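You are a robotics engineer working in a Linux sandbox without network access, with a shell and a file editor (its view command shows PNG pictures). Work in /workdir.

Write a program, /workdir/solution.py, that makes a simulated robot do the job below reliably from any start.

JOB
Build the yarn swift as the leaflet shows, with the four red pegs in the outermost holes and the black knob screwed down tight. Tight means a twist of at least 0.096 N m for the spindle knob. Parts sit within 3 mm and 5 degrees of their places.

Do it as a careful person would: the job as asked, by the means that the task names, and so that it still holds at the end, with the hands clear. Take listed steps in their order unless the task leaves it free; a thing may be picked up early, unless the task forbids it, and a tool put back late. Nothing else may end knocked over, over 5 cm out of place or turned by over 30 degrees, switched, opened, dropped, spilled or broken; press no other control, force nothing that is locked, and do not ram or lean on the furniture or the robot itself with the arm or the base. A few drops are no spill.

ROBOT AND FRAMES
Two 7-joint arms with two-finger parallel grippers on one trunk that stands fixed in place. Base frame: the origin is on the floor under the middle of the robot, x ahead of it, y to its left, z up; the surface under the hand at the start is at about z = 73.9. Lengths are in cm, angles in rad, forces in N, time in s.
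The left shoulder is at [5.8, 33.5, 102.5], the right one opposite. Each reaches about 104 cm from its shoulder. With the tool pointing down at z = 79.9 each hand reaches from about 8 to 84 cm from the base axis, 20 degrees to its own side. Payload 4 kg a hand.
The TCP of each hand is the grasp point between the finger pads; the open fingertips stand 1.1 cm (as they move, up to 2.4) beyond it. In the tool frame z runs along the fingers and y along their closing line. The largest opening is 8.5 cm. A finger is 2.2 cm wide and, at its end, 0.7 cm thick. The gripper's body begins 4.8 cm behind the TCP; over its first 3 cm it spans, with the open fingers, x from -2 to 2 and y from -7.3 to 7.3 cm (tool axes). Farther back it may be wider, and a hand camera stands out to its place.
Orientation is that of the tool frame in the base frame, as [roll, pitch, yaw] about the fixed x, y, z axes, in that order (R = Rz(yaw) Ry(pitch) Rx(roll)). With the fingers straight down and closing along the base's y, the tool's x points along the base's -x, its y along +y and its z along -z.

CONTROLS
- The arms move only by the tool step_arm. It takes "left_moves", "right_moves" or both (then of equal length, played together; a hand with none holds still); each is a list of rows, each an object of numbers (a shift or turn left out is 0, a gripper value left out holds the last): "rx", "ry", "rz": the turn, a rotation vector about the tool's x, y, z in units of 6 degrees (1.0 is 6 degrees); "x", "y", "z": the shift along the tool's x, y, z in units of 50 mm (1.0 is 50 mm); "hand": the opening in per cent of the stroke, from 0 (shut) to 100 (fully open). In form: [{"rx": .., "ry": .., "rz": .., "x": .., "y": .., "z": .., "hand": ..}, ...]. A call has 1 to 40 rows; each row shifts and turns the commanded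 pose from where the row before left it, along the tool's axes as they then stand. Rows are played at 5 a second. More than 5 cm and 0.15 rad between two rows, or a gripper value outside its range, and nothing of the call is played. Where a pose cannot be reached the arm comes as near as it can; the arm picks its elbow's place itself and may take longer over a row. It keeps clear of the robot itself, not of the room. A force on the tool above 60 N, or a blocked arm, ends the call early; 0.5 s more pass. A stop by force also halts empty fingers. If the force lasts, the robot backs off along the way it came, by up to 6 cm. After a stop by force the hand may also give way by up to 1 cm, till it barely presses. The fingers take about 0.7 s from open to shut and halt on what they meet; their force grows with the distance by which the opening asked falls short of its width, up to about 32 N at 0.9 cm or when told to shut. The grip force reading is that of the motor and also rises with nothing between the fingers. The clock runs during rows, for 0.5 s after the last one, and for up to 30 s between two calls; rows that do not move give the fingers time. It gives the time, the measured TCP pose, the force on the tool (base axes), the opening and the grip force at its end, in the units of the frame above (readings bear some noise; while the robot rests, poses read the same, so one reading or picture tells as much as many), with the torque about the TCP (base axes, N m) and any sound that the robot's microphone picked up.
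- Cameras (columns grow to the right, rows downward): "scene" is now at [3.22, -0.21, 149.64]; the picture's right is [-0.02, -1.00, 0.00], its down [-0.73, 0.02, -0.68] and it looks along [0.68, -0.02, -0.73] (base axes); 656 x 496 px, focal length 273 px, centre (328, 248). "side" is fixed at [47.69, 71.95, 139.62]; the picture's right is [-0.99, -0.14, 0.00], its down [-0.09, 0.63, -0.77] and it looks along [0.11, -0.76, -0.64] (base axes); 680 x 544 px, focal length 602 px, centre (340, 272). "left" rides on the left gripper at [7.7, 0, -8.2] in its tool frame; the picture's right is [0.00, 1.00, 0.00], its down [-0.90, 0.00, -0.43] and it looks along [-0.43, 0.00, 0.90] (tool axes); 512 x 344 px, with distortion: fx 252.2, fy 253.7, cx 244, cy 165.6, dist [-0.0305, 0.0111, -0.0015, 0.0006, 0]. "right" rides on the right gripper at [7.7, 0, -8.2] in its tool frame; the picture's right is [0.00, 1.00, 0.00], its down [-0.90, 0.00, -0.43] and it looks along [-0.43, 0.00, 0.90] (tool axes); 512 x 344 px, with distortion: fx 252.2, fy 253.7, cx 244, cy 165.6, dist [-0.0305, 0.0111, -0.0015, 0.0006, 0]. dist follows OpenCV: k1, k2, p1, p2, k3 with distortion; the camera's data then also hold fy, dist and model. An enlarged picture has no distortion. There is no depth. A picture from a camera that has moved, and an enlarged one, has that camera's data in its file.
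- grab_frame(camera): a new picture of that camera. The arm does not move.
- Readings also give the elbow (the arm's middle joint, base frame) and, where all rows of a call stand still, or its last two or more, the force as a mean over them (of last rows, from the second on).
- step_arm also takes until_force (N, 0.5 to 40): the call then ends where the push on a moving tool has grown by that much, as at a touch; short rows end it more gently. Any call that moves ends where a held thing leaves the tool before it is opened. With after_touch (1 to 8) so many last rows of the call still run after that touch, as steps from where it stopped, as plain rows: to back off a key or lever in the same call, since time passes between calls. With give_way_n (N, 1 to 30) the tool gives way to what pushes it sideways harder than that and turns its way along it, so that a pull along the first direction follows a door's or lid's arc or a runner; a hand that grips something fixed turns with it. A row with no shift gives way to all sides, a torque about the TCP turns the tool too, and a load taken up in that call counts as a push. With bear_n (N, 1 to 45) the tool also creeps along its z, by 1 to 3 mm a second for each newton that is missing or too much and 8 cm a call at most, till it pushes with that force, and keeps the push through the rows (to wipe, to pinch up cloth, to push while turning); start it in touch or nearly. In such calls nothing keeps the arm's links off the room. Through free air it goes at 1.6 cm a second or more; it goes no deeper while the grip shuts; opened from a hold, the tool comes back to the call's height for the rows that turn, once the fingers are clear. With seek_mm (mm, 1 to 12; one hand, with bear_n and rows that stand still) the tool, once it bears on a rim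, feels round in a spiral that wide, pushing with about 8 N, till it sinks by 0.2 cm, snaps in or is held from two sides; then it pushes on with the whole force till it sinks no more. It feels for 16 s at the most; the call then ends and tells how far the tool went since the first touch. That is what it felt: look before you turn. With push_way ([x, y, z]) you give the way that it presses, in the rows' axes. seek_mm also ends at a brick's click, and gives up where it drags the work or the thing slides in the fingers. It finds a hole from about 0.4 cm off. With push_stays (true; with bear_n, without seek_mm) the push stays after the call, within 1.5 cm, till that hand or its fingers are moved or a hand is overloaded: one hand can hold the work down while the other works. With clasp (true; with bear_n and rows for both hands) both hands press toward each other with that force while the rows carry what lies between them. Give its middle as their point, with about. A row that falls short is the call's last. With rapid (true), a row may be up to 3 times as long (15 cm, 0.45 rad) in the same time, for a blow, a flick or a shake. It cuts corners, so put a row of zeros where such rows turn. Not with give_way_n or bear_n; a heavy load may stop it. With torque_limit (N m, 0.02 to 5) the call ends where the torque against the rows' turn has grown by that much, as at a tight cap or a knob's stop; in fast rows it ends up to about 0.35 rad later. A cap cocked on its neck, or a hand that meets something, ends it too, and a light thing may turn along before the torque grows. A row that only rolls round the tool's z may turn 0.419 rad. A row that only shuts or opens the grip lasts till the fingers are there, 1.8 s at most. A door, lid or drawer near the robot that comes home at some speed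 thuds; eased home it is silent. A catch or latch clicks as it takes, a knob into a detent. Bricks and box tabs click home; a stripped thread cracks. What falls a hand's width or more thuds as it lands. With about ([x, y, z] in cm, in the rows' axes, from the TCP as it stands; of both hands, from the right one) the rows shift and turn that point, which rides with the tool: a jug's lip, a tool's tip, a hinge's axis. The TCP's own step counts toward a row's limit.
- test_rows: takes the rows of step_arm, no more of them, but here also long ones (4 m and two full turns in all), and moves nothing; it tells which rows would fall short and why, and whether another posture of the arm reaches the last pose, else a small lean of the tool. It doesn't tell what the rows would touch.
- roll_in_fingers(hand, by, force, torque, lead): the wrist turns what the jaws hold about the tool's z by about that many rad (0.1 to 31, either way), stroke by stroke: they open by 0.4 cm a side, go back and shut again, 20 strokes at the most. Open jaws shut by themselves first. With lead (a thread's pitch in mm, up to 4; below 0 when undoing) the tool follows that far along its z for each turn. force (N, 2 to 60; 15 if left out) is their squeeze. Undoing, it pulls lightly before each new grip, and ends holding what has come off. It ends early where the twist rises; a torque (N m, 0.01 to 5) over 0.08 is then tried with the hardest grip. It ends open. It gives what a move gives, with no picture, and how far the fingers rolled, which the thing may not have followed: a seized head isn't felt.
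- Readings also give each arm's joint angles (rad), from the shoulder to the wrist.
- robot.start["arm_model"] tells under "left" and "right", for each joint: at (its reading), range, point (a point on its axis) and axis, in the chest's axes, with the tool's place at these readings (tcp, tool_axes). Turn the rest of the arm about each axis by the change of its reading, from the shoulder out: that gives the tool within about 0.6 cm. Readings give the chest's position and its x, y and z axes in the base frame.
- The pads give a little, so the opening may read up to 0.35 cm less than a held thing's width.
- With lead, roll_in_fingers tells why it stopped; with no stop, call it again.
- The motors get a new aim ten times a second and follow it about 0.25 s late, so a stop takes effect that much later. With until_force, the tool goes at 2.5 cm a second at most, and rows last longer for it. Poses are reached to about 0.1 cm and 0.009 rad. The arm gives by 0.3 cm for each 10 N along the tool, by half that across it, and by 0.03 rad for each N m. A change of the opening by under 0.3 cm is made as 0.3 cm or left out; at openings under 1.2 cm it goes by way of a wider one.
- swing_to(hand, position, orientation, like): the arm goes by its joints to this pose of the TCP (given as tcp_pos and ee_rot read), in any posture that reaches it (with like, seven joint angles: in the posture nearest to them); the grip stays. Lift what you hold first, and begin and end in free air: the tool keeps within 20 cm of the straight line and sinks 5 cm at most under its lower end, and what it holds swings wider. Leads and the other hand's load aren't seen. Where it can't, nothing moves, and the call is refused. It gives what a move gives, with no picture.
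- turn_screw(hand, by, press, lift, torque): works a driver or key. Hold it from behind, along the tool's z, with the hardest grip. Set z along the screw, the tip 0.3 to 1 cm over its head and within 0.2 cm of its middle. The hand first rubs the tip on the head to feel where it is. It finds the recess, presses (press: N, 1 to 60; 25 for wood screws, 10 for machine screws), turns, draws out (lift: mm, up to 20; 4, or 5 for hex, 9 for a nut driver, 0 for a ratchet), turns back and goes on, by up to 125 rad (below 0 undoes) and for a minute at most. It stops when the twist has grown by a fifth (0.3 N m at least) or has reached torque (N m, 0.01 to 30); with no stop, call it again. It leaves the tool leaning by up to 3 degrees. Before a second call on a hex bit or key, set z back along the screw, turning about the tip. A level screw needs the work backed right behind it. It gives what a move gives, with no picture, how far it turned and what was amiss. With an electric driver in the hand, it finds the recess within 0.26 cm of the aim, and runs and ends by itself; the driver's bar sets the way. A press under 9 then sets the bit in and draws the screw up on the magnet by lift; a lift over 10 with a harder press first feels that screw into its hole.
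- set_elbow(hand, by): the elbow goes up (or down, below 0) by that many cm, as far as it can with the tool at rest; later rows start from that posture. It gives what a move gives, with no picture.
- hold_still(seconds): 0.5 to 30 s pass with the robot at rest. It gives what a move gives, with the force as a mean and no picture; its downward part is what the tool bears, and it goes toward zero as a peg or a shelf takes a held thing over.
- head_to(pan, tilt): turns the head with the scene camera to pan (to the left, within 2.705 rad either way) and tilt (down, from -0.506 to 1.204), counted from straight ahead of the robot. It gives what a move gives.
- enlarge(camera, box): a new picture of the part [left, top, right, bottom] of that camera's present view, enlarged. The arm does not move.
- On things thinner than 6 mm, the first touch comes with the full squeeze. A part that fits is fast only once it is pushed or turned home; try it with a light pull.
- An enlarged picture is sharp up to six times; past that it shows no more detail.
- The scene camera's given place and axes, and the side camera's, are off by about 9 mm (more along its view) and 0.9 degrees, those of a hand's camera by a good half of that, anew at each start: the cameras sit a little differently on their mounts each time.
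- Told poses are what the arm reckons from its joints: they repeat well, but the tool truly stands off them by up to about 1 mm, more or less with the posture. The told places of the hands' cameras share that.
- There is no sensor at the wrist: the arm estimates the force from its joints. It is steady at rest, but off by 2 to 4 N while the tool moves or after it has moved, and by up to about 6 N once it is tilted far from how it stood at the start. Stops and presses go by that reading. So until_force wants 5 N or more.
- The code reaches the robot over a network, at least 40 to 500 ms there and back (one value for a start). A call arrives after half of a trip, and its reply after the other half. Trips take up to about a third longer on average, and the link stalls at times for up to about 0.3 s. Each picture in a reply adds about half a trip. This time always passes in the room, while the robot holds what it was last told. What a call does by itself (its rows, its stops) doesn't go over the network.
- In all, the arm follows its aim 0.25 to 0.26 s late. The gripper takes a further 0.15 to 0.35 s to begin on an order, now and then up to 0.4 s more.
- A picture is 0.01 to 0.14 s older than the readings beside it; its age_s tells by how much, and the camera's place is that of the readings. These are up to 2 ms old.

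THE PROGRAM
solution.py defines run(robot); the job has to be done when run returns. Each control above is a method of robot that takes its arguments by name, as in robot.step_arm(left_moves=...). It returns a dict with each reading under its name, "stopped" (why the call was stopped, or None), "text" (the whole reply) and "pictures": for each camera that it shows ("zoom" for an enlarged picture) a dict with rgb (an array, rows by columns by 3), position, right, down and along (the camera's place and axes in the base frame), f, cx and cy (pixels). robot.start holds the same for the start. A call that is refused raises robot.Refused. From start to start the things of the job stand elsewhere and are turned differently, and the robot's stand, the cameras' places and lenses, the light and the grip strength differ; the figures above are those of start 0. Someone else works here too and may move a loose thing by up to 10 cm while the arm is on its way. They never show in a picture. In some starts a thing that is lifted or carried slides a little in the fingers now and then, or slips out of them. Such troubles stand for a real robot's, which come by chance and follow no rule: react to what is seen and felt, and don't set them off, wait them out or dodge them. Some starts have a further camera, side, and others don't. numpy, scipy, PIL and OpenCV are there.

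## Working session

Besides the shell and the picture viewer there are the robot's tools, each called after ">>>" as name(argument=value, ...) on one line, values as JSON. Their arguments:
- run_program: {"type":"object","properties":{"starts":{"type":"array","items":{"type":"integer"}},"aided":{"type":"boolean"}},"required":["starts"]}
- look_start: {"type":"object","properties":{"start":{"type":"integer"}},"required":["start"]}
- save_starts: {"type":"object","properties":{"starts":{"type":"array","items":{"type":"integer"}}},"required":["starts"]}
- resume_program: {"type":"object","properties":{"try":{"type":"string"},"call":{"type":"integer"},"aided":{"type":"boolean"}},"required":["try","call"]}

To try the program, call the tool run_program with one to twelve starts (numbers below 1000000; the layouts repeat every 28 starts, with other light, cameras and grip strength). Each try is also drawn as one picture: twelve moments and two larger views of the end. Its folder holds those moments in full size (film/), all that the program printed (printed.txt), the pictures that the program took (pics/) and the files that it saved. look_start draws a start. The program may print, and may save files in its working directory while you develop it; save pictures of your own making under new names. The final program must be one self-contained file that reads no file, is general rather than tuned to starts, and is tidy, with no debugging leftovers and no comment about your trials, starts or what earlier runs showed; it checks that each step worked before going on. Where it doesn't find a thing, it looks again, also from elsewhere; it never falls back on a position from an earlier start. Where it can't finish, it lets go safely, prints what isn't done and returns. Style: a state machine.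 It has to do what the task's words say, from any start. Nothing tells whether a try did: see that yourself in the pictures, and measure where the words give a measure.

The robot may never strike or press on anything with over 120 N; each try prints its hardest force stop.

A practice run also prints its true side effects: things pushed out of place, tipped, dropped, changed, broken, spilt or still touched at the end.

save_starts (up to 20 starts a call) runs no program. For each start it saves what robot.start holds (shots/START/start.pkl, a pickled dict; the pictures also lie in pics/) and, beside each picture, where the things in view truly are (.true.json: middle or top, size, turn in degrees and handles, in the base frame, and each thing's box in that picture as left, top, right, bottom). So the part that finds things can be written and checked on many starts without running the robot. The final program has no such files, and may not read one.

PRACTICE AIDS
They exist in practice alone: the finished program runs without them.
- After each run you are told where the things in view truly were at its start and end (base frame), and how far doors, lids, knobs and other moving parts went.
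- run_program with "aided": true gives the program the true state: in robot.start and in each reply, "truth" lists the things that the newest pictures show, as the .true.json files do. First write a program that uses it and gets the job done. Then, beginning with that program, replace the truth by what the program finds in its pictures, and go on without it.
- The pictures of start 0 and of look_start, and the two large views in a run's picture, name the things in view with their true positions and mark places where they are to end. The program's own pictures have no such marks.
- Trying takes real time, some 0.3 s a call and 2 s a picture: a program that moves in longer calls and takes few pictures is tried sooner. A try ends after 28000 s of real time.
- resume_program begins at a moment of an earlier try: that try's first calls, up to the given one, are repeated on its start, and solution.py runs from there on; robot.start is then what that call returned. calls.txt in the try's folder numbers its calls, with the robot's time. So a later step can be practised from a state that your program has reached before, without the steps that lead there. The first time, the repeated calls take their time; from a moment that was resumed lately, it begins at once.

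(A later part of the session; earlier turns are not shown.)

```bash
cd /workdir && cat src/a_*.py src/b_*.py src/c_*.py
```

```text
"""Builds the yarn swift: collar, pale arm, dark arm, knob, then the four pegs.

The head camera finds the parts; the hand cameras, calibrated on the arms of
the kit, measure them closely by fitting their outlines to the pictures.  Each
pick and each placement is planned for reach and clearance and then checked.
Lengths are in cm and angles in rad; a pose is a 4 x 4 matrix in the base frame.
"""
import copy
import enum
import itertools
from typing import NamedTuple

import cv2
import numpy as np
from scipy.spatial import ConvexHull
from scipy.spatial.transform import Rotation

DEG = np.pi / 180
UP = np.array([0.0, 0.0, 1.0])


class Setback(Exception):
    """A step did not work; the robot looks round anew and takes it up again."""


# ---------------------------------------------------------------- geometry

def turn(vector):
    return Rotation.from_rotvec(vector).as_matrix()


def turn_vector(axes):
    return Rotation.from_matrix(axes).as_rotvec()


def pose(place=(0, 0, 0), axes=np.eye(3)):
    matrix = np.eye(4)
    matrix[:3, :3], matrix[:3, 3] = axes, place
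    return matrix


def carried(matrix, points):
    return np.asarray(points) @ matrix[:3, :3].T + matrix[:3, 3]


def seen_from(frame, placed):
    return np.linalg.inv(frame) @ placed


def level(angle):
    return np.array([np.cos(angle), np.sin(angle), 0.0])


def bearing(vector):
    return np.arctan2(vector[1], vector[0])


def nearest(angle, to, period=2 * np.pi):
    return to + (angle - to + period / 2) % period - period / 2


def length(vectors):
    return np.linalg.norm(vectors, axis=-1)


def line(start, end, spacing):
    return np.linspace(start, end, int(length(np.subtract(end, start)) / spacing) + 2)


def around(point, reach):
    return point + reach * np.vstack([np.eye(3), -np.eye(3)])


def ring(radius, height, count=48):
    angles = np.arange(count) * 2 * np.pi / count
    return np.c_[radius * np.cos(angles), radius * np.sin(angles), np.full(count, height)]


def tool_axes(heading, lean):
    """Fingers down, the camera looking toward `heading`; `lean` swings the fingertips that way."""
    return turn(UP * heading) @ turn([0, np.pi - lean, 0])


class Solid:
    """A convex body, given by its corners."""

    def __init__(self, corners):
        self.corners = np.asarray(corners, float)
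        self.planes = np.unique(ConvexHull(self.corners).equations.round(6), axis=0)

    def blocks(self, eye, points, margin=0.0, beyond=1.0):
        """Which lines of sight from the eye to the points pass through the body."""
        outside = self.planes[:, :3] @ eye + self.planes[:, 3] - margin
        rate = (points - eye) @ self.planes[:, :3].T
        crossing = -outside / np.where(abs(rate) < 1e-9, 1e-9, rate)
        enters = np.where(rate < -1e-9, crossing, 0).max(1)
        leaves = np.where(rate < -1e-9, beyond, crossing).min(1)
        return enters < leaves


def solve(errors, spread, start=None, rounds=3):
    """Robust least squares: `errors` come in units of their noise, `spread` is each unknown's prior."""
    spread = np.asarray(spread, float)
    unknowns = np.zeros(len(spread)) if start is None else np.array(start, float)
    free = np.flatnonzero(spread)
    for _ in range(rounds):
        error, weight = errors(unknowns)
        steps = np.eye(len(spread))[free] * 1e-4
        slopes = np.array([errors(unknowns + step)[0] - error for step in steps]) / 1e-4
        weighted = slopes * weight / (1 + error ** 2)
        prior = spread[free] ** -2
        unknowns[free] -= np.linalg.solve(weighted @ slopes.T + np.diag(prior),
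                                          weighted @ error + prior * unknowns[free])
    return unknowns


# ---------------------------------------------------------------- the kit, at its nominal size

BAR_LENGTH, BAR_WIDTH, BAR_HEIGHT = 42.0, 3.05, 1.72
HOLE_PLACES, HOLE_RADIUS, BORE_RADIUS, NOTCH = (11.46, 15.28, 19.1), 0.508, 0.468, 1.6
FOOT_RADIUS, FOOT_HEIGHT, SPINDLE_TOP = 7.17, 2.26, 6.98
COLLAR_HEIGHT, KNOB_HEIGHT, PEG_HEIGHT, TENON = 1.52, 2.89, 8.56, 1.23

# Turned parts: convex pieces, each a list of (radius, height) from the bottom up.
PROFILES = {
    "foot": [[(FOOT_RADIUS, 0.58), (FOOT_RADIUS, 1.86), (6.8, FOOT_HEIGHT)],
             [(0.38, FOOT_HEIGHT), (0.38, SPINDLE_TOP)]],
    "collar": [[(1.585, 0), (1.63, 0.05), (1.63, 1.47), (1.585, COLLAR_HEIGHT)]],
    "knob": [[(1.04, 0), (1.04, 1.53)], [(1.58, 1.53), (1.58, 2.6), (1.31, KNOB_HEIGHT)]],
    "peg": [[(0.35, 0), (0.48, 0.15), (0.48, TENON)], [(0.868, TENON), (0.727, 7.2)],
            [(0.727, 7.2), (0.895, 7.62), (0.858, 8.16), (0.49, PEG_HEIGHT)]],
    "stand": [[(3.1, -0.2), (3.1, TENON)]],  # a peg's share of the block that it comes in
}


class Part:
    """One thing of the kit; its origin is the middle of its underside."""

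    def __init__(self, kind, placed, scale):
        self.kind, self.pose, self.scale = kind, placed, scale
        self.quality = 0.0

    @property
    def place(self):
        return self.pose[:3, 3]

    @property
    def axis(self):
        return self.pose[:3, 2]

    @property
    def middle(self):
        return self.world(UP * self.height / 2)

    @property
    def upright(self):
        return self.axis[2] > 0.99

    @property
    def shape(self):
        """Points all over its outside."""
        return self.world(self.skin)

    @property
    def close_up(self):
        """What a close look at it has to show."""
        return np.vstack([self.world(self.focus), around(self.middle, max(3.0, self.height / 2))])

    def at(self, placed):
        twin = copy.copy(self)
        twin.pose = placed
        return twin

    def world(self, points):
        return carried(self.pose, np.asarray(points) * self.scale)

    def local(self, points):
        return carried(np.linalg.inv(self.pose), points) / self.scale

    def moved(self, shift=(0, 0, 0), spin=np.eye(3), about=np.zeros(3)):
        return self.at(pose(about + shift - spin @ about, spin) @ self.pose)

    def hides(self, eye, points):
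        eye, points = self.local(eye), self.local(points)
        return np.any([solid.blocks(eye, points, 0.15) for solid in self.solids], axis=0)


class Turned(Part):
    """The foot, the collar, the knob or a peg."""
    SOLIDS = {kind: [Solid(np.vstack([ring(*point) for point in piece])) for piece in pieces]
              for kind, pieces in PROFILES.items()}

    def __init__(self, kind, placed, scale):
        super().__init__(kind, placed, scale)
        self.solids, self.height = self.SOLIDS[kind], PROFILES[kind][-1][-1][1]
        rings = [ring(radius, height, 8 + int(5 * radius)) for piece in PROFILES[kind]
                 for lower, upper in zip(piece, piece[1:]) for radius, height in line(lower, upper, 1.5)]
        self.skin = np.vstack([np.zeros(3), *rings])
        self.focus = self.skin[self.skin[:, 2] < 3]

    def columns(self):
        """What it takes up, seen from above: rows of two end points, a radius and the height of the top."""
        return [[*self.world(UP * piece[0][1])[:2], *self.world(UP * piece[-1][1])[:2],
                 max(piece)[0] * self.scale, self.world(solid.corners)[:, 2].max()]
                for piece, solid in zip(PROFILES[self.kind], self.solids)]

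    def headings(self):
        """The headings with which a hand can hold it, its axis lying flat between the pads."""
        if abs(self.axis[2]) > 0.99:
            return np.arange(36) * 10 * DEG
        return bearing(self.axis) + np.array([0, np.pi])

    def outline(self, view):
        """Points on the edges that the view should show, and the edges' directions."""
        eye = self.local(view.eye)
        points, tangents = [], []
        for solid in self.solids:
            pixels = view.project(self.world(solid.corners)).astype(np.float32)
            order = cv2.convexHull(pixels, returnPoints=False).ravel()
            order = np.r_[order, order[0]]
            run = np.r_[0, np.cumsum(length(np.diff(pixels[order], axis=0)))]
            marks = np.linspace(0, run[-1], int(np.clip(run[-1] / 4, 24, 140)), endpoint=False)
            side = np.searchsorted(run, marks, "right") - 1
            first, step = solid.corners[order[side]], np.diff(solid.corners[order], axis=0)[side]
            rim = first + step * ((marks - run[side]) / np.diff(run)[side])[:, None]
            free = np.ones(len(rim), bool)
            for other in self.solids:
                if other is not solid:
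                    free &= ~other.blocks(eye, rim, 0.02, beyond=9.0)
            points.append(rim[free])
            tangents.append(step[free])
        if self.kind == "collar" and not 0 < eye[2] < COLLAR_HEIGHT:
            bore = ring(BORE_RADIUS, COLLAR_HEIGHT - 0.05 if eye[2] > 0 else 0.05, 36)
            points.append(bore)
            tangents.append(np.cross(UP, bore))
        if self.kind == "peg" and eye[2] - PEG_HEIGHT > 0.4 * length(eye[:2]):
            crown = ring(0.49, PEG_HEIGHT, 30)
            points.append(crown)
            tangents.append(np.cross(UP, crown))
        return np.vstack(points), np.vstack(tangents)


class Bar(Part):
    """One of the two arms, along its x axis: "pale" is notched above, "dark" below."""
    height = BAR_HEIGHT
    solids = [Solid(list(itertools.product((-BAR_LENGTH / 2, BAR_LENGTH / 2),
                                           (-BAR_WIDTH / 2, BAR_WIDTH / 2), (0, BAR_HEIGHT))))]
    holes = np.array([(side * x, 0, BAR_HEIGHT) for side in (-1, 1) for x in HOLE_PLACES])
    skin = np.vstack([line(corner, corner * (-1, 1, 1), 1.0) for corner in solids[0].corners[:4]])
    focus = solids[0].corners * (0.15, 1, 1)

    @property
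    def heading(self):
        return bearing(self.pose[:3, 0])

    def columns(self):
        stops = self.world(line((0.5 - BAR_LENGTH / 2, 0, BAR_HEIGHT), (BAR_LENGTH / 2 - 0.5, 0, BAR_HEIGHT), 15))
        return [[*start[:2], *end[:2], BAR_WIDTH / 2 * self.scale, max(start[2], end[2])]
                for start, end in zip(stops, stops[1:])]

    def headings(self):
        return self.heading + np.array([0, np.pi])

    def outline(self, view):
        eye = self.local(view.eye)
        x, y = BAR_LENGTH / 2, BAR_WIDTH / 2
        faces = [((end * x, 0.2 - y), (end * x, y - 0.2), end * eye[0] - x) for end in (-1, 1)]
        faces += [((end * (NOTCH + 0.3), side * y), (end * (x - 0.2), side * y), side * eye[1] - y)
                  for end in (-1, 1) for side in (-1, 1)]
        edges = [ring(HOLE_RADIUS, 0) + hole for hole in self.holes]
        if self.kind == "dark" or abs(eye[0]) < 1.3 * eye[2]:
            edges.append(ring(BORE_RADIUS, BAR_HEIGHT / 2 if self.kind == "pale" else BAR_HEIGHT))
        on_rings = sum(map(len, edges))
        for start, end, before in faces:  # of a face seen at a grazing angle, either edge may show
            heights = (0, BAR_HEIGHT) if before > 0.15 * eye[2] else (BAR_HEIGHT,) * int(before < 0.025 * eye[2])
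            edges += [line((*start, height), (*end, height), 0.2) for height in heights]
        points, tangents = np.vstack(edges), np.vstack([np.gradient(edge, axis=0) for edge in edges])
        pixels_apart = np.where(np.arange(1, len(points)) < on_rings, 2.5, 10)
        run = np.cumsum(length(np.diff(view.project(self.world(points)), axis=0)) / pixels_apart)
        spaced = np.flatnonzero(np.diff(run // 1)) + 1
        return points[spaced], tangents[spaced]


def new_part(kind, placed, scale):
    return (Turned if kind in PROFILES else Bar)(kind, placed, scale)


# ---------------------------------------------------------------- the gripper

WIDE_OPEN = 8.5
PAD = 1.1  # half the width of a finger

# For each kind: the height at which it is held, its width there, and how far the fingertips go past that.
GRIPS = {"foot": (5.0, 0.76, 2.0), "collar": (0.76, 3.26, 0.5), "knob": (2.07, 3.16, 0.7), "peg": (4.4, 1.6, 2.0),
         "pale": (0.86, BAR_WIDTH, 0.5), "dark": (0.86, BAR_WIDTH, 0.5)}
BAR_GRIP = 3.3  # an arm is held this far from its middle, so that the camera sees the spindle's hole


def fingertip(opening):
    """How far the fingertips stand beyond the TCP."""
    return np.sqrt(5.715 ** 2 - ((opening - 1.25) / 2) ** 2) - 3.315


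def gripper_pieces(opening):
    """Half of the hand as prisms along the tool's x: (x from, x to, outline in y and z)."""
    pad, tip = opening / 2, fingertip(opening)
    return [
        (-PAD, PAD, [(pad, tip - 3.75), (pad, tip), (pad + 0.75, tip), (pad + 0.75, tip - 3.75)]),
        (-0.8, 0.8, [(pad + 0.7, tip - 4), (pad + 0.7, tip - 0.6), (pad + 1.4, tip - 0.6),
                     (pad + 1.7, tip - 4)]),
        (-1.5, 1.5, [(pad + 0.3, tip - 5.6), (pad + 0.3, tip - 3.6), (pad + 1.8, tip - 3.6),
                     (pad + 3.1, tip - 4.3), (7.0, -6.6), (7.0, -8)]),
        (-2.0, 2.0, [(0, -8), (0, -4.8), (3.8, -4.8), (3.8, -8)]),
        (-3.8, 3.8, [(0, -15), (0, -7.5), (3.8, -7.5), (3.8, -15)]),
        (-5.6, -3.0, [(0, -12.3), (0, -8.5), (1.5, -8.5), (1.5, -12.3)]),
        (6.5, 10.1, [(0, -11.7), (0, -8), (1.5, -8), (1.5, -11.7)]),
        (-4.6, 8.1, [(0, -24), (0, -13.8), (5, -13.8), (5, -24)]),
    ]


def gripper_skin(opening):
    """Points all over the hand, in the tool's frame."""
    return np.array([(x, side * y, z) for back, front, outline in gripper_pieces(opening) for side in (-1, 1)
                     for start, end in zip(outline, outline[1:] + outline[:1])
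                     for y, z in line(start, end, 1.6)[1:] if z > -18
                     for x in np.linspace(back, front, int((front - back) / 1.6) + 2)])


class Fingers:
    """The fingers and palm of a hand, as something that stands in a camera's way."""

    def __init__(self, tool, opening):
        self.to_tool = np.linalg.inv(tool)
        self.solids = [Solid([(x, side * y, z) for x in (back, front) for y, z in outline])
                       for back, front, outline in gripper_pieces(opening)[:5] for side in (-1, 1)]

    def hides(self, eye, points):
        eye, points = carried(self.to_tool, eye), carried(self.to_tool, points)
        return np.any([solid.blocks(eye, points, 0.2) for solid in self.solids], axis=0)


# ---------------------------------------------------------------- pictures and outline fitting

class View:
    """A picture without distortion, with its camera and what stands in its way."""

    def __init__(self, picture, camera):
        axes = np.c_[picture["right"], picture["down"], picture["along"]]
        self.told = pose(picture["position"], Rotation.from_matrix(axes).as_matrix())
        self.focal, self.centre = picture["f"], np.array([picture["cx"], picture["cy"]])
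        self.rgb = np.sqrt(cv2.GaussianBlur(picture["rgb"].astype(np.float32) ** 2, (0, 0), 0.8))
        self.size = np.array(self.rgb.shape[1::-1])
        self.camera, self.hidden_by = camera, camera.hidden_by

    @property
    def frame(self):
        return self.told @ self.camera.error

    @property
    def eye(self):
        return self.frame[:3, 3]

    def depth(self, points):
        return (points - self.eye) @ self.frame[:3, 2]

    def project(self, points, frame=None):
        frame = self.frame if frame is None else frame
        seen = (points - frame[:3, 3]) @ frame[:3, :3]
        return seen[..., :2] / np.maximum(seen[..., 2:], 0.5) * self.focal + self.centre

    def on_plane(self, pixels, height):
        flat = (np.asarray(pixels, float) - self.centre) / self.focal
        rays = flat @ self.frame[:3, :2].T + self.frame[:3, 2]
        return self.eye + rays * (height - self.eye[2]) / np.minimum(rays[..., 2:], -1e-3)

    def sample(self, pixels, image=None):
        return cv2.remap(self.rgb if image is None else image, pixels.astype(np.float32), None,
                         cv2.INTER_LINEAR, borderMode=cv2.BORDER_REPLICATE)

    def shows(self, points, hidden_by=()):
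        pixels = self.project(points)
        shown = (self.depth(points) > 3) & np.all((pixels > 3) & (pixels < self.size - 4), axis=1)
        for thing in (*self.hidden_by, *hidden_by):
            if shown.any():
                shown[shown] = ~thing.hides(self.eye, points[shown])
        return shown


class Camera:
    """A camera of the robot; `error` is how it truly sits against its told pose."""

    def __init__(self, robot, name):
        self.robot, self.name = robot, name
        self.error, self.hidden_by = np.eye(4), []
        self.lens = View(robot.start["pictures"][name], self)
        self.told = self.lens.told

    def look(self, points=None):
        """A new view: the whole, or enlarged to show these points."""
        size = self.lens.size
        corner, span = np.zeros(2), size
        if points is not None:
            pixels = np.clip(self.lens.project(points, self.told @ self.error), 0, size)
            span = size * np.clip(1.25 * max(np.ptp(pixels, axis=0) / size) + 0.04, 1 / 6, 1)
            corner = np.clip((pixels.min(0) + pixels.max(0) - span) / 2, 0, size - span)
        box = [int(edge) for edge in (*corner, *(corner + span))]
        view = View(self.robot.enlarge(camera=self.name, box=box)["pictures"]["zoom"], self)
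        self.told = view.told
        return view


class Edges:
    """The visible outline of a part in one view, and where the picture has edges near it."""
    CONTRAST = 1.5  # grey levels a pixel

    def __init__(self, part, view, hidden_by):
        points, tangents = part.outline(view)
        shown = view.shows(part.world(points), hidden_by)
        self.view, self.points = view, points[shown]
        self.world = part.world(self.points)
        self.pixels = view.project(self.world)
        along = view.project(part.world(self.points + 0.01 * tangents[shown])) - self.pixels
        self.normals = along[:, ::-1] * (1, -1) / np.maximum(length(along), 1e-9)[:, None]
        self.grain = view.depth(self.world) / view.focal  # cm a pixel
        self.noise = np.maximum(0.5, (0.04 if part.kind == "knob" else 0.02) / self.grain)

    def support(self, motions, trials, coarseness):
        """How well each trial, a mix of the outline's motions, lays it on edges of the right direction."""
        shrink = float(min(1, np.median(self.grain) / coarseness))
        image = cv2.resize(self.view.rgb, None, fx=shrink, fy=shrink, interpolation=cv2.INTER_AREA)
        du, dv = np.gradient(image, axis=1), np.gradient(image, axis=0)
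        uu, uv, vv = (du * du).sum(2), (du * dv).sum(2), (dv * dv).sum(2)
        whole = uu + vv + 4 * self.CONTRAST ** 2
        shares = [(c * c * uu + 2 * c * s * uv + s * s * vv) / whole for c, s, _ in ring(1, 0, 24)[:12]]
        maps = np.array([cv2.GaussianBlur(np.pad(share ** 4, 1), (0, 0), 0.8) for share in shares])
        bins = np.rint(np.arctan2(*self.normals.T[::-1]) * 12 / np.pi).astype(int) % 12
        total, stride = np.zeros(len(trials)), len(bins) // 100 + 1
        for index in range(0, len(bins), stride):
            pixels = self.view.project(self.world[index] + trials @ motions[:, index])
            u, v = np.clip((pixels + 0.5) * shrink + 1, 0, np.array(image.shape[1::-1]) + 1).astype(int).T
            total += maps[bins[index], v, u]
        return total * stride

    def match(self, reach):
        """Finds, across the outline, the likeliest edge within `reach` cm."""
        width = np.maximum(reach / self.grain, 3 * self.noise + 0.5)
        steps = np.arange(-int(width.max()) - 2, int(width.max()) + 3)
        spots = self.pixels[:, None] + steps[:, None] * self.normals[:, None]
        sideways = self.normals[:, None, ::-1] * (1.5, -1.5)
        left, right = self.view.sample(spots + sideways), self.view.sample(spots - sideways)
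        light = (left ** 2 + right ** 2 + self.view.sample(spots) ** 2) / 3  # a lens blurs light, not grey levels
        across = length(np.gradient(light, axis=1)) / np.sqrt(4 * light.mean((1, 2)) + 1)[:, None]
        peak = (across[:, 1:-1] > across[:, :-2]) & (across[:, 1:-1] >= across[:, 2:])
        peak &= (across > np.maximum(self.CONTRAST, length(left - right) / 2))[:, 1:-1]
        merit = peak * np.sqrt(across[:, 1:-1]) * np.maximum(0, 1.2 - (steps[1:-1] / width[:, None]) ** 2)
        rows, best = np.arange(len(merit)), merit.argmax(1) + 1
        before, top, after = (across[rows, best + k] for k in (-1, 0, 1))
        offset = steps[best] + 0.5 * (after - before) / np.maximum(2 * top - before - after, 1e-6)
        self.found = merit.max(1) > 0
        self.targets = self.pixels + np.where(self.found, offset, 0)[:, None] * self.normals
        return self

    def errors(self, part):
        miss = self.view.project(part.world(self.points)) - self.targets
        return (miss * self.normals).sum(1) / self.noise


def likely_changes(outlines, moved, spread, count):
    """Searches a grid over all that `spread` allows for the few best changes of pose."""
    motions = [np.array([moved(step).world(edges.points) - edges.world for step in np.diag(spread) * 1e-3]) * 1e3
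               for edges in outlines]
    across = np.hstack([((edges.view.project(edges.world + motion * 1e-3) - edges.pixels) * edges.normals).sum(2)
                        * edges.grain * 1e3 for edges, motion in zip(outlines, motions)])
    sizes, ways = np.linalg.eigh(across @ across.T / across.shape[1])
    sizes = np.sqrt(np.maximum(sizes, 1e-12))
    coarseness = max(0.04, 0.7 * np.median(outlines[0].grain))
    while np.prod(2 * (2.5 * sizes // coarseness) + 1) > 30000:
        coarseness *= 1.15
    grid = np.stack(np.meshgrid(*[np.arange(-n, n + 1) for n in 2.5 * sizes // coarseness]), -1).reshape(-1, 6)
    grid = grid[length(grid * coarseness / sizes) < 2.7]
    trials = (grid * coarseness / sizes) @ ways.T
    score = sum(edges.support(motion, trials, coarseness * 1.2) for edges, motion in zip(outlines, motions))
    best = []
    while len(best) < count and score.max() > 0:
        best.append(trials[score.argmax()] * spread)
        score[length(grid - grid[score.argmax()]) < 2.5] = 0
    return best


def fit(part, views, shift, tilt=(0, 0, 0), axes=np.eye(3), about=None, hidden_by=(), tries=3):
    """The part, moved so that its outline lies on the views' edges; the share that does is its quality.

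    `shift` and `tilt` tell how far it may be off along and about `axes`, which stand at `about`.
    """
    about = part.middle if about is None else about
    spread = np.r_[shift, tilt]

    def moved(change):
        return part.moved(axes @ change[:3], turn(axes @ change[3:]), about)

    def outlines(change):
        every = [Edges(moved(change), view, hidden_by) for view in views]
        return [edges for edges in every if len(edges.points) >= 12]

    def refined(change):
        for width in (0.2, 0.14, 0.1, 0.06, 0.06):
            matches = [edges.match(width) for edges in outlines(change)]
            if not matches:
                return 0.0, change
            found, ease = np.concatenate([edges.found for edges in matches]), width / 0.06

            def errors(trial):
                there = moved(trial)
                return np.concatenate([edges.errors(there) for edges in matches]) / ease, found * 0.2 * ease ** 2

            change = solve(errors, spread, change, rounds=2)
        return np.mean(found / (1 + (errors(change)[0] / 2) ** 4)), change

    def merit(outcome):
        return outcome[0] - 0.01 * np.sum((outcome[1] / np.maximum(spread, 1e-9)) ** 2)

    first = outlines(np.zeros(6))
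    starts = [np.zeros(6)] + (likely_changes(first, moved, spread, tries) if first and tries else [])
    quality, change = max(map(refined, starts), key=merit)
    result = moved(change)
    result.quality = float(quality)
    return result
```

```bash
cd /workdir && cat src/d_*.py src/e_*.py src/f_*.py
```

```text
# ---------------------------------------------------------------- calibration

def calibrate_hand(camera, seen, bar):
    """Sets the camera's error so that the edges seen in its views agree on the bar.

    Returns the bar with its true scale; its quality is the worst view's agreement.
    """
    found = np.concatenate([edges.found for edges in seen])

    def adjusted(change):
        camera.error = pose(change[:3], turn(change[3:6]))
        there = bar.moved(change[6:9], turn(UP * change[9]), bar.place)
        there.scale = bar.scale * (1 + change[10])
        return there

    change = np.zeros(11)
    for ease in (60, 20, 6, 2):
        def errors(trial):
            there = adjusted(trial)
            return np.concatenate([edges.errors(there) for edges in seen]) / ease, found * 0.04 * ease ** 2

        change = solve(errors, [0.4, 0.4, 0.8] + [0.5 * DEG] * 3 + [2, 2, 2, 3 * DEG, 0.04], change)
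    result = adjusted(change)
    result.quality = float(min(np.mean(abs(edges.errors(result)[edges.found]) < 4) for edges in seen))
    return result


def calibrate_head(view, sightings, bars):
    """Sets the camera's error so that the bars, as it saw them, come to lie where the hands measured them."""
    pixels = view.project(np.vstack([sighting.world(Bar.holes) for sighting in sightings]))
    holes = np.vstack([bar.world(Bar.holes * np.sign(np.cos(bar.heading - sighting.heading) * np.r_[1, 0, 0] + UP))
                       for bar, sighting in zip(bars, sightings)])

    def errors(change):
        frame = view.told @ pose(change[:3], turn(change[3:]))
        miss = (view.project(holes, frame) - pixels) * view.depth(holes)[:, None] / view.focal
        return miss.ravel() / ease, ease ** 2 * 30

    change = None
    for ease in (3, 0.3):
        change = solve(errors, [0.6, 0.6, 1.2] + [0.6 * DEG] * 3, change)
    view.camera.error = pose(change[:3], turn(change[3:]))


# ---------------------------------------------------------------- the work place

CELL = 0.25  # cm a pixel in views from above
TRAY_HALF, RIM_HEIGHT, RIM_WIDTH, TRAY_FLOOR = (15.0, 40.5), 0.45, 0.9, 0.6
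BEHIND_TRAY = 15  # the hands keep within this of the tray's far side, clear of the leaflet

# Log of red over green, of blue over green and of brightness, each against the mat's: middle and spread.
COLOURS = {
    "mat": ((0, 0, 0), (0.08, 0.09, 0.5)),
    "foot": ((0.38, -0.18, 0.65), (0.17, 0.2, 0.35)),
    "pale": ((0.38, -0.16, 0.7), (0.17, 0.2, 0.35)),
    "dark": ((0.42, 0.0, 0.0), (0.2, 0.2, 0.35)),
    "collar": ((0.12, 0.22, 0.9), (0.14, 0.2, 0.4)),
    "knob": ((0.15, 0.24, -0.3), (0.14, 0.15, 0.7)),
    "peg": ((1.3, 0, -0.2), (0.42, 9, 0.9)),
}


def tones(rgb):
    logs = np.log(rgb + 6)
    return np.stack([logs[..., 0] - logs[..., 1], logs[..., 2] - logs[..., 1], np.log(rgb.mean(-1) + 6)], -1)


def likeness(against_mat, kind):
    middle, spread = COLOURS[kind]
    return np.exp(-0.5 * length((against_mat - middle) / spread) ** 2).astype(np.float32)


def plan_grid(centre, heading, half, cell=CELL):
    """Places on a level rectangle, as a picture whose columns run along `heading`."""
    along, across = np.meshgrid(*[cell * np.arange(-int(size / cell), int(size / cell) + 1) for size in half],
                                indexing="ij")
    return centre + along[..., None] * level(heading) + across[..., None] * level(heading + np.pi / 2)


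class Tray:
    """The green mat: its middle, the heading of its short side and its half sizes."""

    def __init__(self, view, height):
        grid, offsets = plan_grid((65, 0, height), 0, (40, 85)), plan_grid(np.zeros(3), 0, (50, 50))
        seen = tones(view.sample(view.project(grid)))
        self.half, best = np.array(TRAY_HALF), -np.inf
        for heading in np.arange(-40, 41, 2) * DEG:  # the mat is less red than the table round it
            margin = (self.half - abs(offsets @ turn(UP * heading))[..., :2]).min(-1)
            inner, outer = margin > 0, (margin < 0) & (margin > -5)
            contrast = cv2.filter2D(seen[..., 0], -1, outer / outer.sum() - inner / inner.sum())
            if contrast.max() > best:
                best, self.centre, self.heading = contrast.max(), grid.reshape(-1, 3)[contrast.argmax()], heading
        mat = self.margin(grid) > 0
        for _ in range(3):
            green = likeness(seen - np.median(seen[mat], axis=0), "mat") * (self.margin(grid) > -3)
            mat = cv2.morphologyEx(green, cv2.MORPH_OPEN, np.ones((3, 3))) > 0.2
            if not mat.any():
                raise Setback("the tray is not in sight")
            corners = cv2.boxPoints(cv2.minAreaRect(grid[mat][:, :2].astype(np.float32)))
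            short, long = sorted(np.diff(corners[:3], axis=0), key=length)
            self.centre, self.heading = np.r_[corners.mean(0), height], nearest(bearing(short), 0, np.pi)
            self.half = np.array([length(short), length(long)]) / 2
        if max(abs(self.half / TRAY_HALF - 1)) > 0.15:
            raise Setback("the tray is not seen whole")

    def grid(self, beyond, cell=CELL):
        return plan_grid(self.centre, self.heading, self.half + beyond, cell)

    def margin(self, points):
        """How far inside the rim the points lie."""
        return (self.half - abs((points - self.centre) @ turn(UP * self.heading))[..., :2]).min(-1)

    def floor(self, points):
        """The height of the mat, the rim or the table under the points."""
        margin = self.margin(points)
        return self.centre[2] + np.where(margin > 0, 0, np.where(margin > -RIM_WIDTH, RIM_HEIGHT, -TRAY_FLOOR))


class Obstacles:
    """The tray and things on it, as upright columns to keep clear of."""

    def __init__(self, tray, things):
        rows = np.array([column for thing in things for column in thing.columns()]).reshape(-1, 6)
        self.tray, self.starts, self.runs = tray, rows[:, :2], rows[:, 2:4] - rows[:, :2]
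        self.radii, self.tops = rows[:, 4], rows[:, 5]

    def beside(self, points):
        """How far each point lies outside each column, seen from above."""
        offsets = points[:, None, :2] - self.starts
        shares = np.clip((offsets * self.runs).sum(2) / np.maximum(length(self.runs) ** 2, 1e-9), 0, 1)
        return length(offsets - shares[..., None] * self.runs) - self.radii

    def room(self, points):
        """The least gap between the points and the columns, with some allowance for sideways errors."""
        behind = self.tray.half[0] + BEHIND_TRAY - ((points - self.tray.centre) @ level(self.tray.heading)).max()
        return np.maximum(self.beside(points) - 0.25, points[:, 2:] - self.tops).min(initial=behind)

    def ground(self, points, margin=0.0):
        """The height of the highest thing under each point, or within `margin` of it."""
        return np.maximum(self.tray.floor(points), ((self.beside(points) < margin) * self.tops).max(1, initial=0))

    def rise(self, points, margin):
        """How far the points have to go up to clear everything by `margin`."""
        return max(0.0, (self.ground(points, margin) + margin - points[:, 2]).max())


# ---------------------------------------------------------------- finding things

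SURE = 0.6  # the share of a part's outline that has to show

# Length, width and height of the patch that each thing makes.
PATCHES = {"foot": (14, 14, 2), "pale": (42, 3.2, 1.5), "dark": (42, 3.2, 1.5),
           "collar": (3.2, 3.2, 1), "knob": (3.2, 3.2, 1.7), "peg": (7, 1.6, 0.9)}
LOOK_ALIKES = {"peg": "peg", "knob": "dark"}


def sure(part):
    if part.quality < SURE:
        raise Setback(f"the {part.kind} is not seen clearly")
    return part


def patches(kind, view, tray, known, count):
    """Middles and headings of the likeliest patches of the kind's colour and size, apart from known things."""
    long, wide, height = PATCHES[kind]
    mat = tray.grid(-2, 2.0).reshape(-1, 3)
    mat = mat[view.shows(mat, known)]
    if len(mat) < 10:
        return []
    image = likeness(tones(view.rgb) - np.median(tones(view.sample(view.project(mat)[None]))[0], axis=0), kind)
    for part in known:
        for corners in (part.world(solid.corners) for solid in part.solids):
            if LOOK_ALIKES.get(kind) == part.kind and view.depth(corners).min() > 3:
                cv2.fillConvexPoly(image, cv2.convexHull(view.project(corners).round().astype(np.int32)), 0)
    grid = tray.grid(15) + UP * height
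    above = view.sample(view.project(grid), np.pad(image[1:-1, 1:-1], 1))
    offsets = plan_grid(np.zeros(3), tray.heading, [long / 2 + 1.75] * 2)
    headings = np.arange(0, np.pi, wide / long / 2) if long > wide else np.zeros(1)
    scores = []
    for heading in headings:
        along, across = abs(offsets @ level(heading)), abs(offsets @ level(heading + np.pi / 2))
        outside = np.hypot(np.maximum(along - (long - wide) / 2, 0), across) - wide / 2
        inner, outer = outside < -0.2, (outside > 0.4) & (outside < 1.5)
        scores.append(cv2.filter2D(above, -1, (inner / inner.sum() - outer / outer.sum()).astype(np.float32)))
    score, way = np.max(scores, axis=0), np.argmax(scores, axis=0)
    found = []
    while len(found) < count and score.max() > 0.12:
        peak = np.unravel_index(score.argmax(), score.shape)
        found.append((grid[peak], headings[way[peak]]))
        along, across = (abs((grid - grid[peak]) @ level(found[-1][1] + quarter)) for quarter in (0, np.pi / 2))
        score[(along < 0.7 * long) & (across < wide)] = 0
    return found


def attitudes(kind, heading):
    """The ways in which a kind of thing may rest, the usual one first: its axes and the height of its middle."""
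    def tipped(towards, angle=90):
        return turn(UP * towards) @ turn([0, angle * DEG, 0])

    if kind == "collar":
        return [(np.eye(3), COLLAR_HEIGHT / 2)] + [(tipped(step * 30 * DEG), 1.63) for step in range(6)]
    if kind == "knob":
        return ([(tipped(0, angle), KNOB_HEIGHT / 2) for angle in (0, 180)]
                + [(tipped(step * 30 * DEG, 82), 1.5) for step in range(12)])
    if kind == "peg":
        return [(np.eye(3), PEG_HEIGHT / 2 + 0.1), (tipped(heading), 0.88), (tipped(heading + np.pi), 0.88)]
    return [(np.eye(3), SPINDLE_TOP / 2)] if kind == "foot" else [(tipped(heading, 0), BAR_HEIGHT / 2)]


def settle(part, views, shift, hidden_by, height=0.3):
    """Fits a part that rests somewhere near where it is thought to be."""
    spread = (shift, shift, height)
    if isinstance(part, Bar):
        tilt = np.array([3 * height, 3 * height, 3 * shift]) * DEG
        return fit(part, views, spread, tilt, part.pose[:3, :3], hidden_by=hidden_by)
    if abs(part.axis[2]) > 0.99:
        return fit(part, views, spread, hidden_by=hidden_by)
    return fit(part, views, spread, (0, 5 * DEG, 10 * DEG), turn(UP * bearing(part.axis)), hidden_by=hidden_by)


def fit_whole_bar(bar, view, shift, axes):
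    """Fits a bar that may be a hole or more out of place along its length."""
    step = (HOLE_PLACES[1] - HOLE_PLACES[0]) * bar.pose[:3, 0]
    bar = fit(bar, [view], shift, [1.2 * DEG] * 3, axes)
    others = [fit(bar.moved(side * step), [view], [0.4] * 3, [0.5 * DEG] * 3) for side in (-1, 1)]
    return max([bar, *others], key=lambda part: part.quality)


def identify(kind, patch, view, tray, scale, known):
    """The best fitting part at a patch, resting on the first surface along that line of sight."""
    spot, heading = patch
    ground = Obstacles(tray, [thing for thing in known if thing.kind in ("foot", "pale", "dark")]).ground
    best = None
    for axes, height in attitudes(kind, heading):
        part = new_part(kind, pose(axes=axes), scale)
        seen_at = PATCHES[kind][2] if kind == "foot" else height * scale
        for base in sorted({*ground(line(spot, view.on_plane(view.project(spot), spot[2] + 10), 1.0))}):
            middle = view.on_plane(view.project(spot), base + seen_at)
            if abs(ground(middle[None], 0.5)[0] - base) < 1.1:
                there = part.moved(middle + UP * (height * scale - seen_at) - part.middle)
                there = settle(there, [view], 0.7, known, 1.2 if isinstance(part, Bar) else 0.4)
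                there.quality -= 0.06 * (not there.upright)
                best = there if best is None or there.quality > best.quality else best
        if best and best.quality > 0.72:
            break
    return best


def search(camera, whole, kind, tray, scale, known, doubted=()):
    """A thing of this kind that the camera sees apart from the known ones, or None."""
    found = patches(kind, whole, tray, known, 3)
    for patch in sorted(found, key=lambda patch: any(length((patch[0] - spot)[:2]) < 3 for spot in doubted)):
        long, wide, _ = PATCHES[kind]
        ends = patch[0] + np.outer((-1, 1), level(patch[1])) * (long - wide) / 2
        view = camera.look(np.vstack([around(end, wide / 2 + 1.5) for end in ends]))
        part = identify(kind, patch, view, tray, scale, known)
        if part and part.quality > SURE - 0.05:
            return part
    return None


# ---------------------------------------------------------------- the arms

class Stance(NamedTuple):
    """A pose of the tool with its fingers closing along a level line."""
    place: np.ndarray
    heading: float
    lean: float

    @property
    def tool(self):
        return pose(self.place, tool_axes(self.heading, self.lean))

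    def shifted(self, by):
        return self._replace(place=self.place + by)

    def at_least(self, height):
        return self.shifted(UP * max(0, height - self.place[2]))

    def way_to(self, goal, step, swing):
        turned = np.hypot(goal.heading - self.heading, goal.lean - self.lean)
        count = int(max(length(goal.place - self.place) / step, turned / swing)) + 1
        return [Stance(*(a + (b - a) * k / count for a, b in zip(self, goal))) for k in range(1, count + 1)]


def row(shift=np.zeros(3), spin=np.zeros(3)):
    return dict(zip(("x", "y", "z", "rx", "ry", "rz"), np.r_[shift / 5, spin / (6 * DEG)].tolist()))


class Arm:
    """One arm with its camera; `load` is the part that it holds, posed in the tool's frame."""
    REACH, HAND_LENGTH, ROLL = 71.0, 31.0, 130 * DEG
    FINEST_SHIFT = 0.075  # poses are reached only to about a millimetre

    def __init__(self, robot, side):
        self.robot, self.side, self.sign = robot, side, 1 if side == "left" else -1
        self.shoulder = np.array([6.0, 33.3 * self.sign, 102.5])
        self.rest = Stance(np.array([30.0, 55.0 * self.sign, 105.0]), np.pi + self.sign * 20 * DEG, 0.0)
        self.camera, self.mount, self.load = Camera(robot, side), None, None
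        self.read(robot.start)

    def read(self, reply):
        place, angles, self.opening, joints = (np.array(reply[f"{self.side}_{name}"], float)
                                               for name in ("tcp_pos", "ee_rot", "width", "joint angles"))
        tool = pose(place, Rotation.from_euler("xyz", angles).as_matrix())
        heading = nearest(bearing(tool[:3, 1]) - np.pi / 2, self.inward(place) - self.sign * joints[6])
        self.stance = Stance(place, heading, np.arcsin(tool[:3, 2] @ level(heading)))
        self.mount = seen_from(tool, self.camera.told) if self.mount is None else self.mount
        self.camera.told = tool @ self.mount
        self.camera.hidden_by = [Fingers(tool, self.opening)]
        return reply

    @property
    def tool(self):
        """The tool's pose by the last reading or, more finely, by the last picture of the hand's camera."""
        return self.camera.told @ np.linalg.inv(self.mount)

    @property
    def held(self):
        return self.load.at(self.tool @ self.load.pose)

    @held.setter
    def held(self, part):
        self.load = part.at(seen_from(self.tool, part.pose))

    def span(self, point):
        return length((point - self.shoulder)[..., :2])

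    def inward(self, point):
        """The heading at which the wrist's roll is in the middle of its range."""
        return bearing(point - self.shoulder) + np.pi

    def standing(self, place, heading, lean):
        return Stance(place, nearest(heading, self.inward(place)), lean)

    def stretch(self, stance):
        return length(stance.place - self.HAND_LENGTH * stance.tool[:3, 2] - self.shoulder)

    def reaches(self, stance, rise=8.0):
        return (abs(stance.heading - self.inward(stance.place)) < self.ROLL
                and self.stretch(stance) > 28 and self.stretch(stance.shifted(UP * rise)) < self.REACH)

    def rows(self, stances, step, swing):
        rows, tool = [], self.tool
        for start, end in zip((self.stance, *stances), stances):
            for stance in start.way_to(end, step, swing):
                change, tool = seen_from(tool, stance.tool), stance.tool
                rows.append(row(change[:3, 3], turn_vector(change[:3, :3])))
        return rows

    def can_pass(self, *stances):
        reply = self.robot.test_rows(**{f"{self.side}_moves": self.rows(stances, 12, 0.5)[:40]})
        return "every row is in reach" in reply["text"]

    def step(self, rows, **options):
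        return self.read(self.robot.step_arm(**{f"{self.side}_moves": rows}, **options))["stopped"]

    def play(self, rows, touch=None):
        """Plays the rows and comes to rest; with `touch` (N), returns True where it stopped at a contact."""
        rows = rows + [row()] * 3
        for first in range(0, len(rows), 40):
            stopped = self.step(rows[first:first + 40], **({"until_force": touch} if touch else {}))
            self.check_load()
            if stopped and touch:
                return True
            if stopped:
                raise Setback(f"the {self.side} arm was stopped: {stopped}")
        return False

    def move(self, *stances, step=3.0, touch=None):
        touched = self.play(self.rows(stances, step, 0.13), touch)
        if not touched and length(self.stance.place - stances[-1].place) > 1.2:
            raise Setback(f"the {self.side} arm fell short")

    def nudge(self, shift=np.zeros(3), spin=np.zeros(3)):
        """A small step that leaves the rest of the commanded pose just as it is."""
        self.play([row(shift @ self.tool[:3, :3], spin @ self.tool[:3, :3])])

    def trim(self, aside):
        """Moves the load's lower end sideways, a peg's the last bit by a slight tilt; False if it is there."""
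        if length(aside) > self.FINEST_SHIFT:
            self.nudge(aside)
        elif length(aside) > 0.03 and self.load.kind == "peg":
            self.nudge(spin=np.cross(aside, UP) / (self.tool[2, 3] - self.held.place[2]))
        else:
            return False
        return True

    def grip(self, opening):
        if abs(self.opening - opening) > 0.3:
            self.step([{"hand": 100 * opening / WIDE_OPEN}])

    def holds(self):
        return abs(self.opening - GRIPS[self.load.kind][1] * self.load.scale) < 0.5

    def check_load(self):
        if self.load and not self.holds():
            raise Setback(f"the {self.load.kind} is not in the hand")

    def wait(self, seconds):
        self.read(self.robot.hold_still(seconds=seconds))
```

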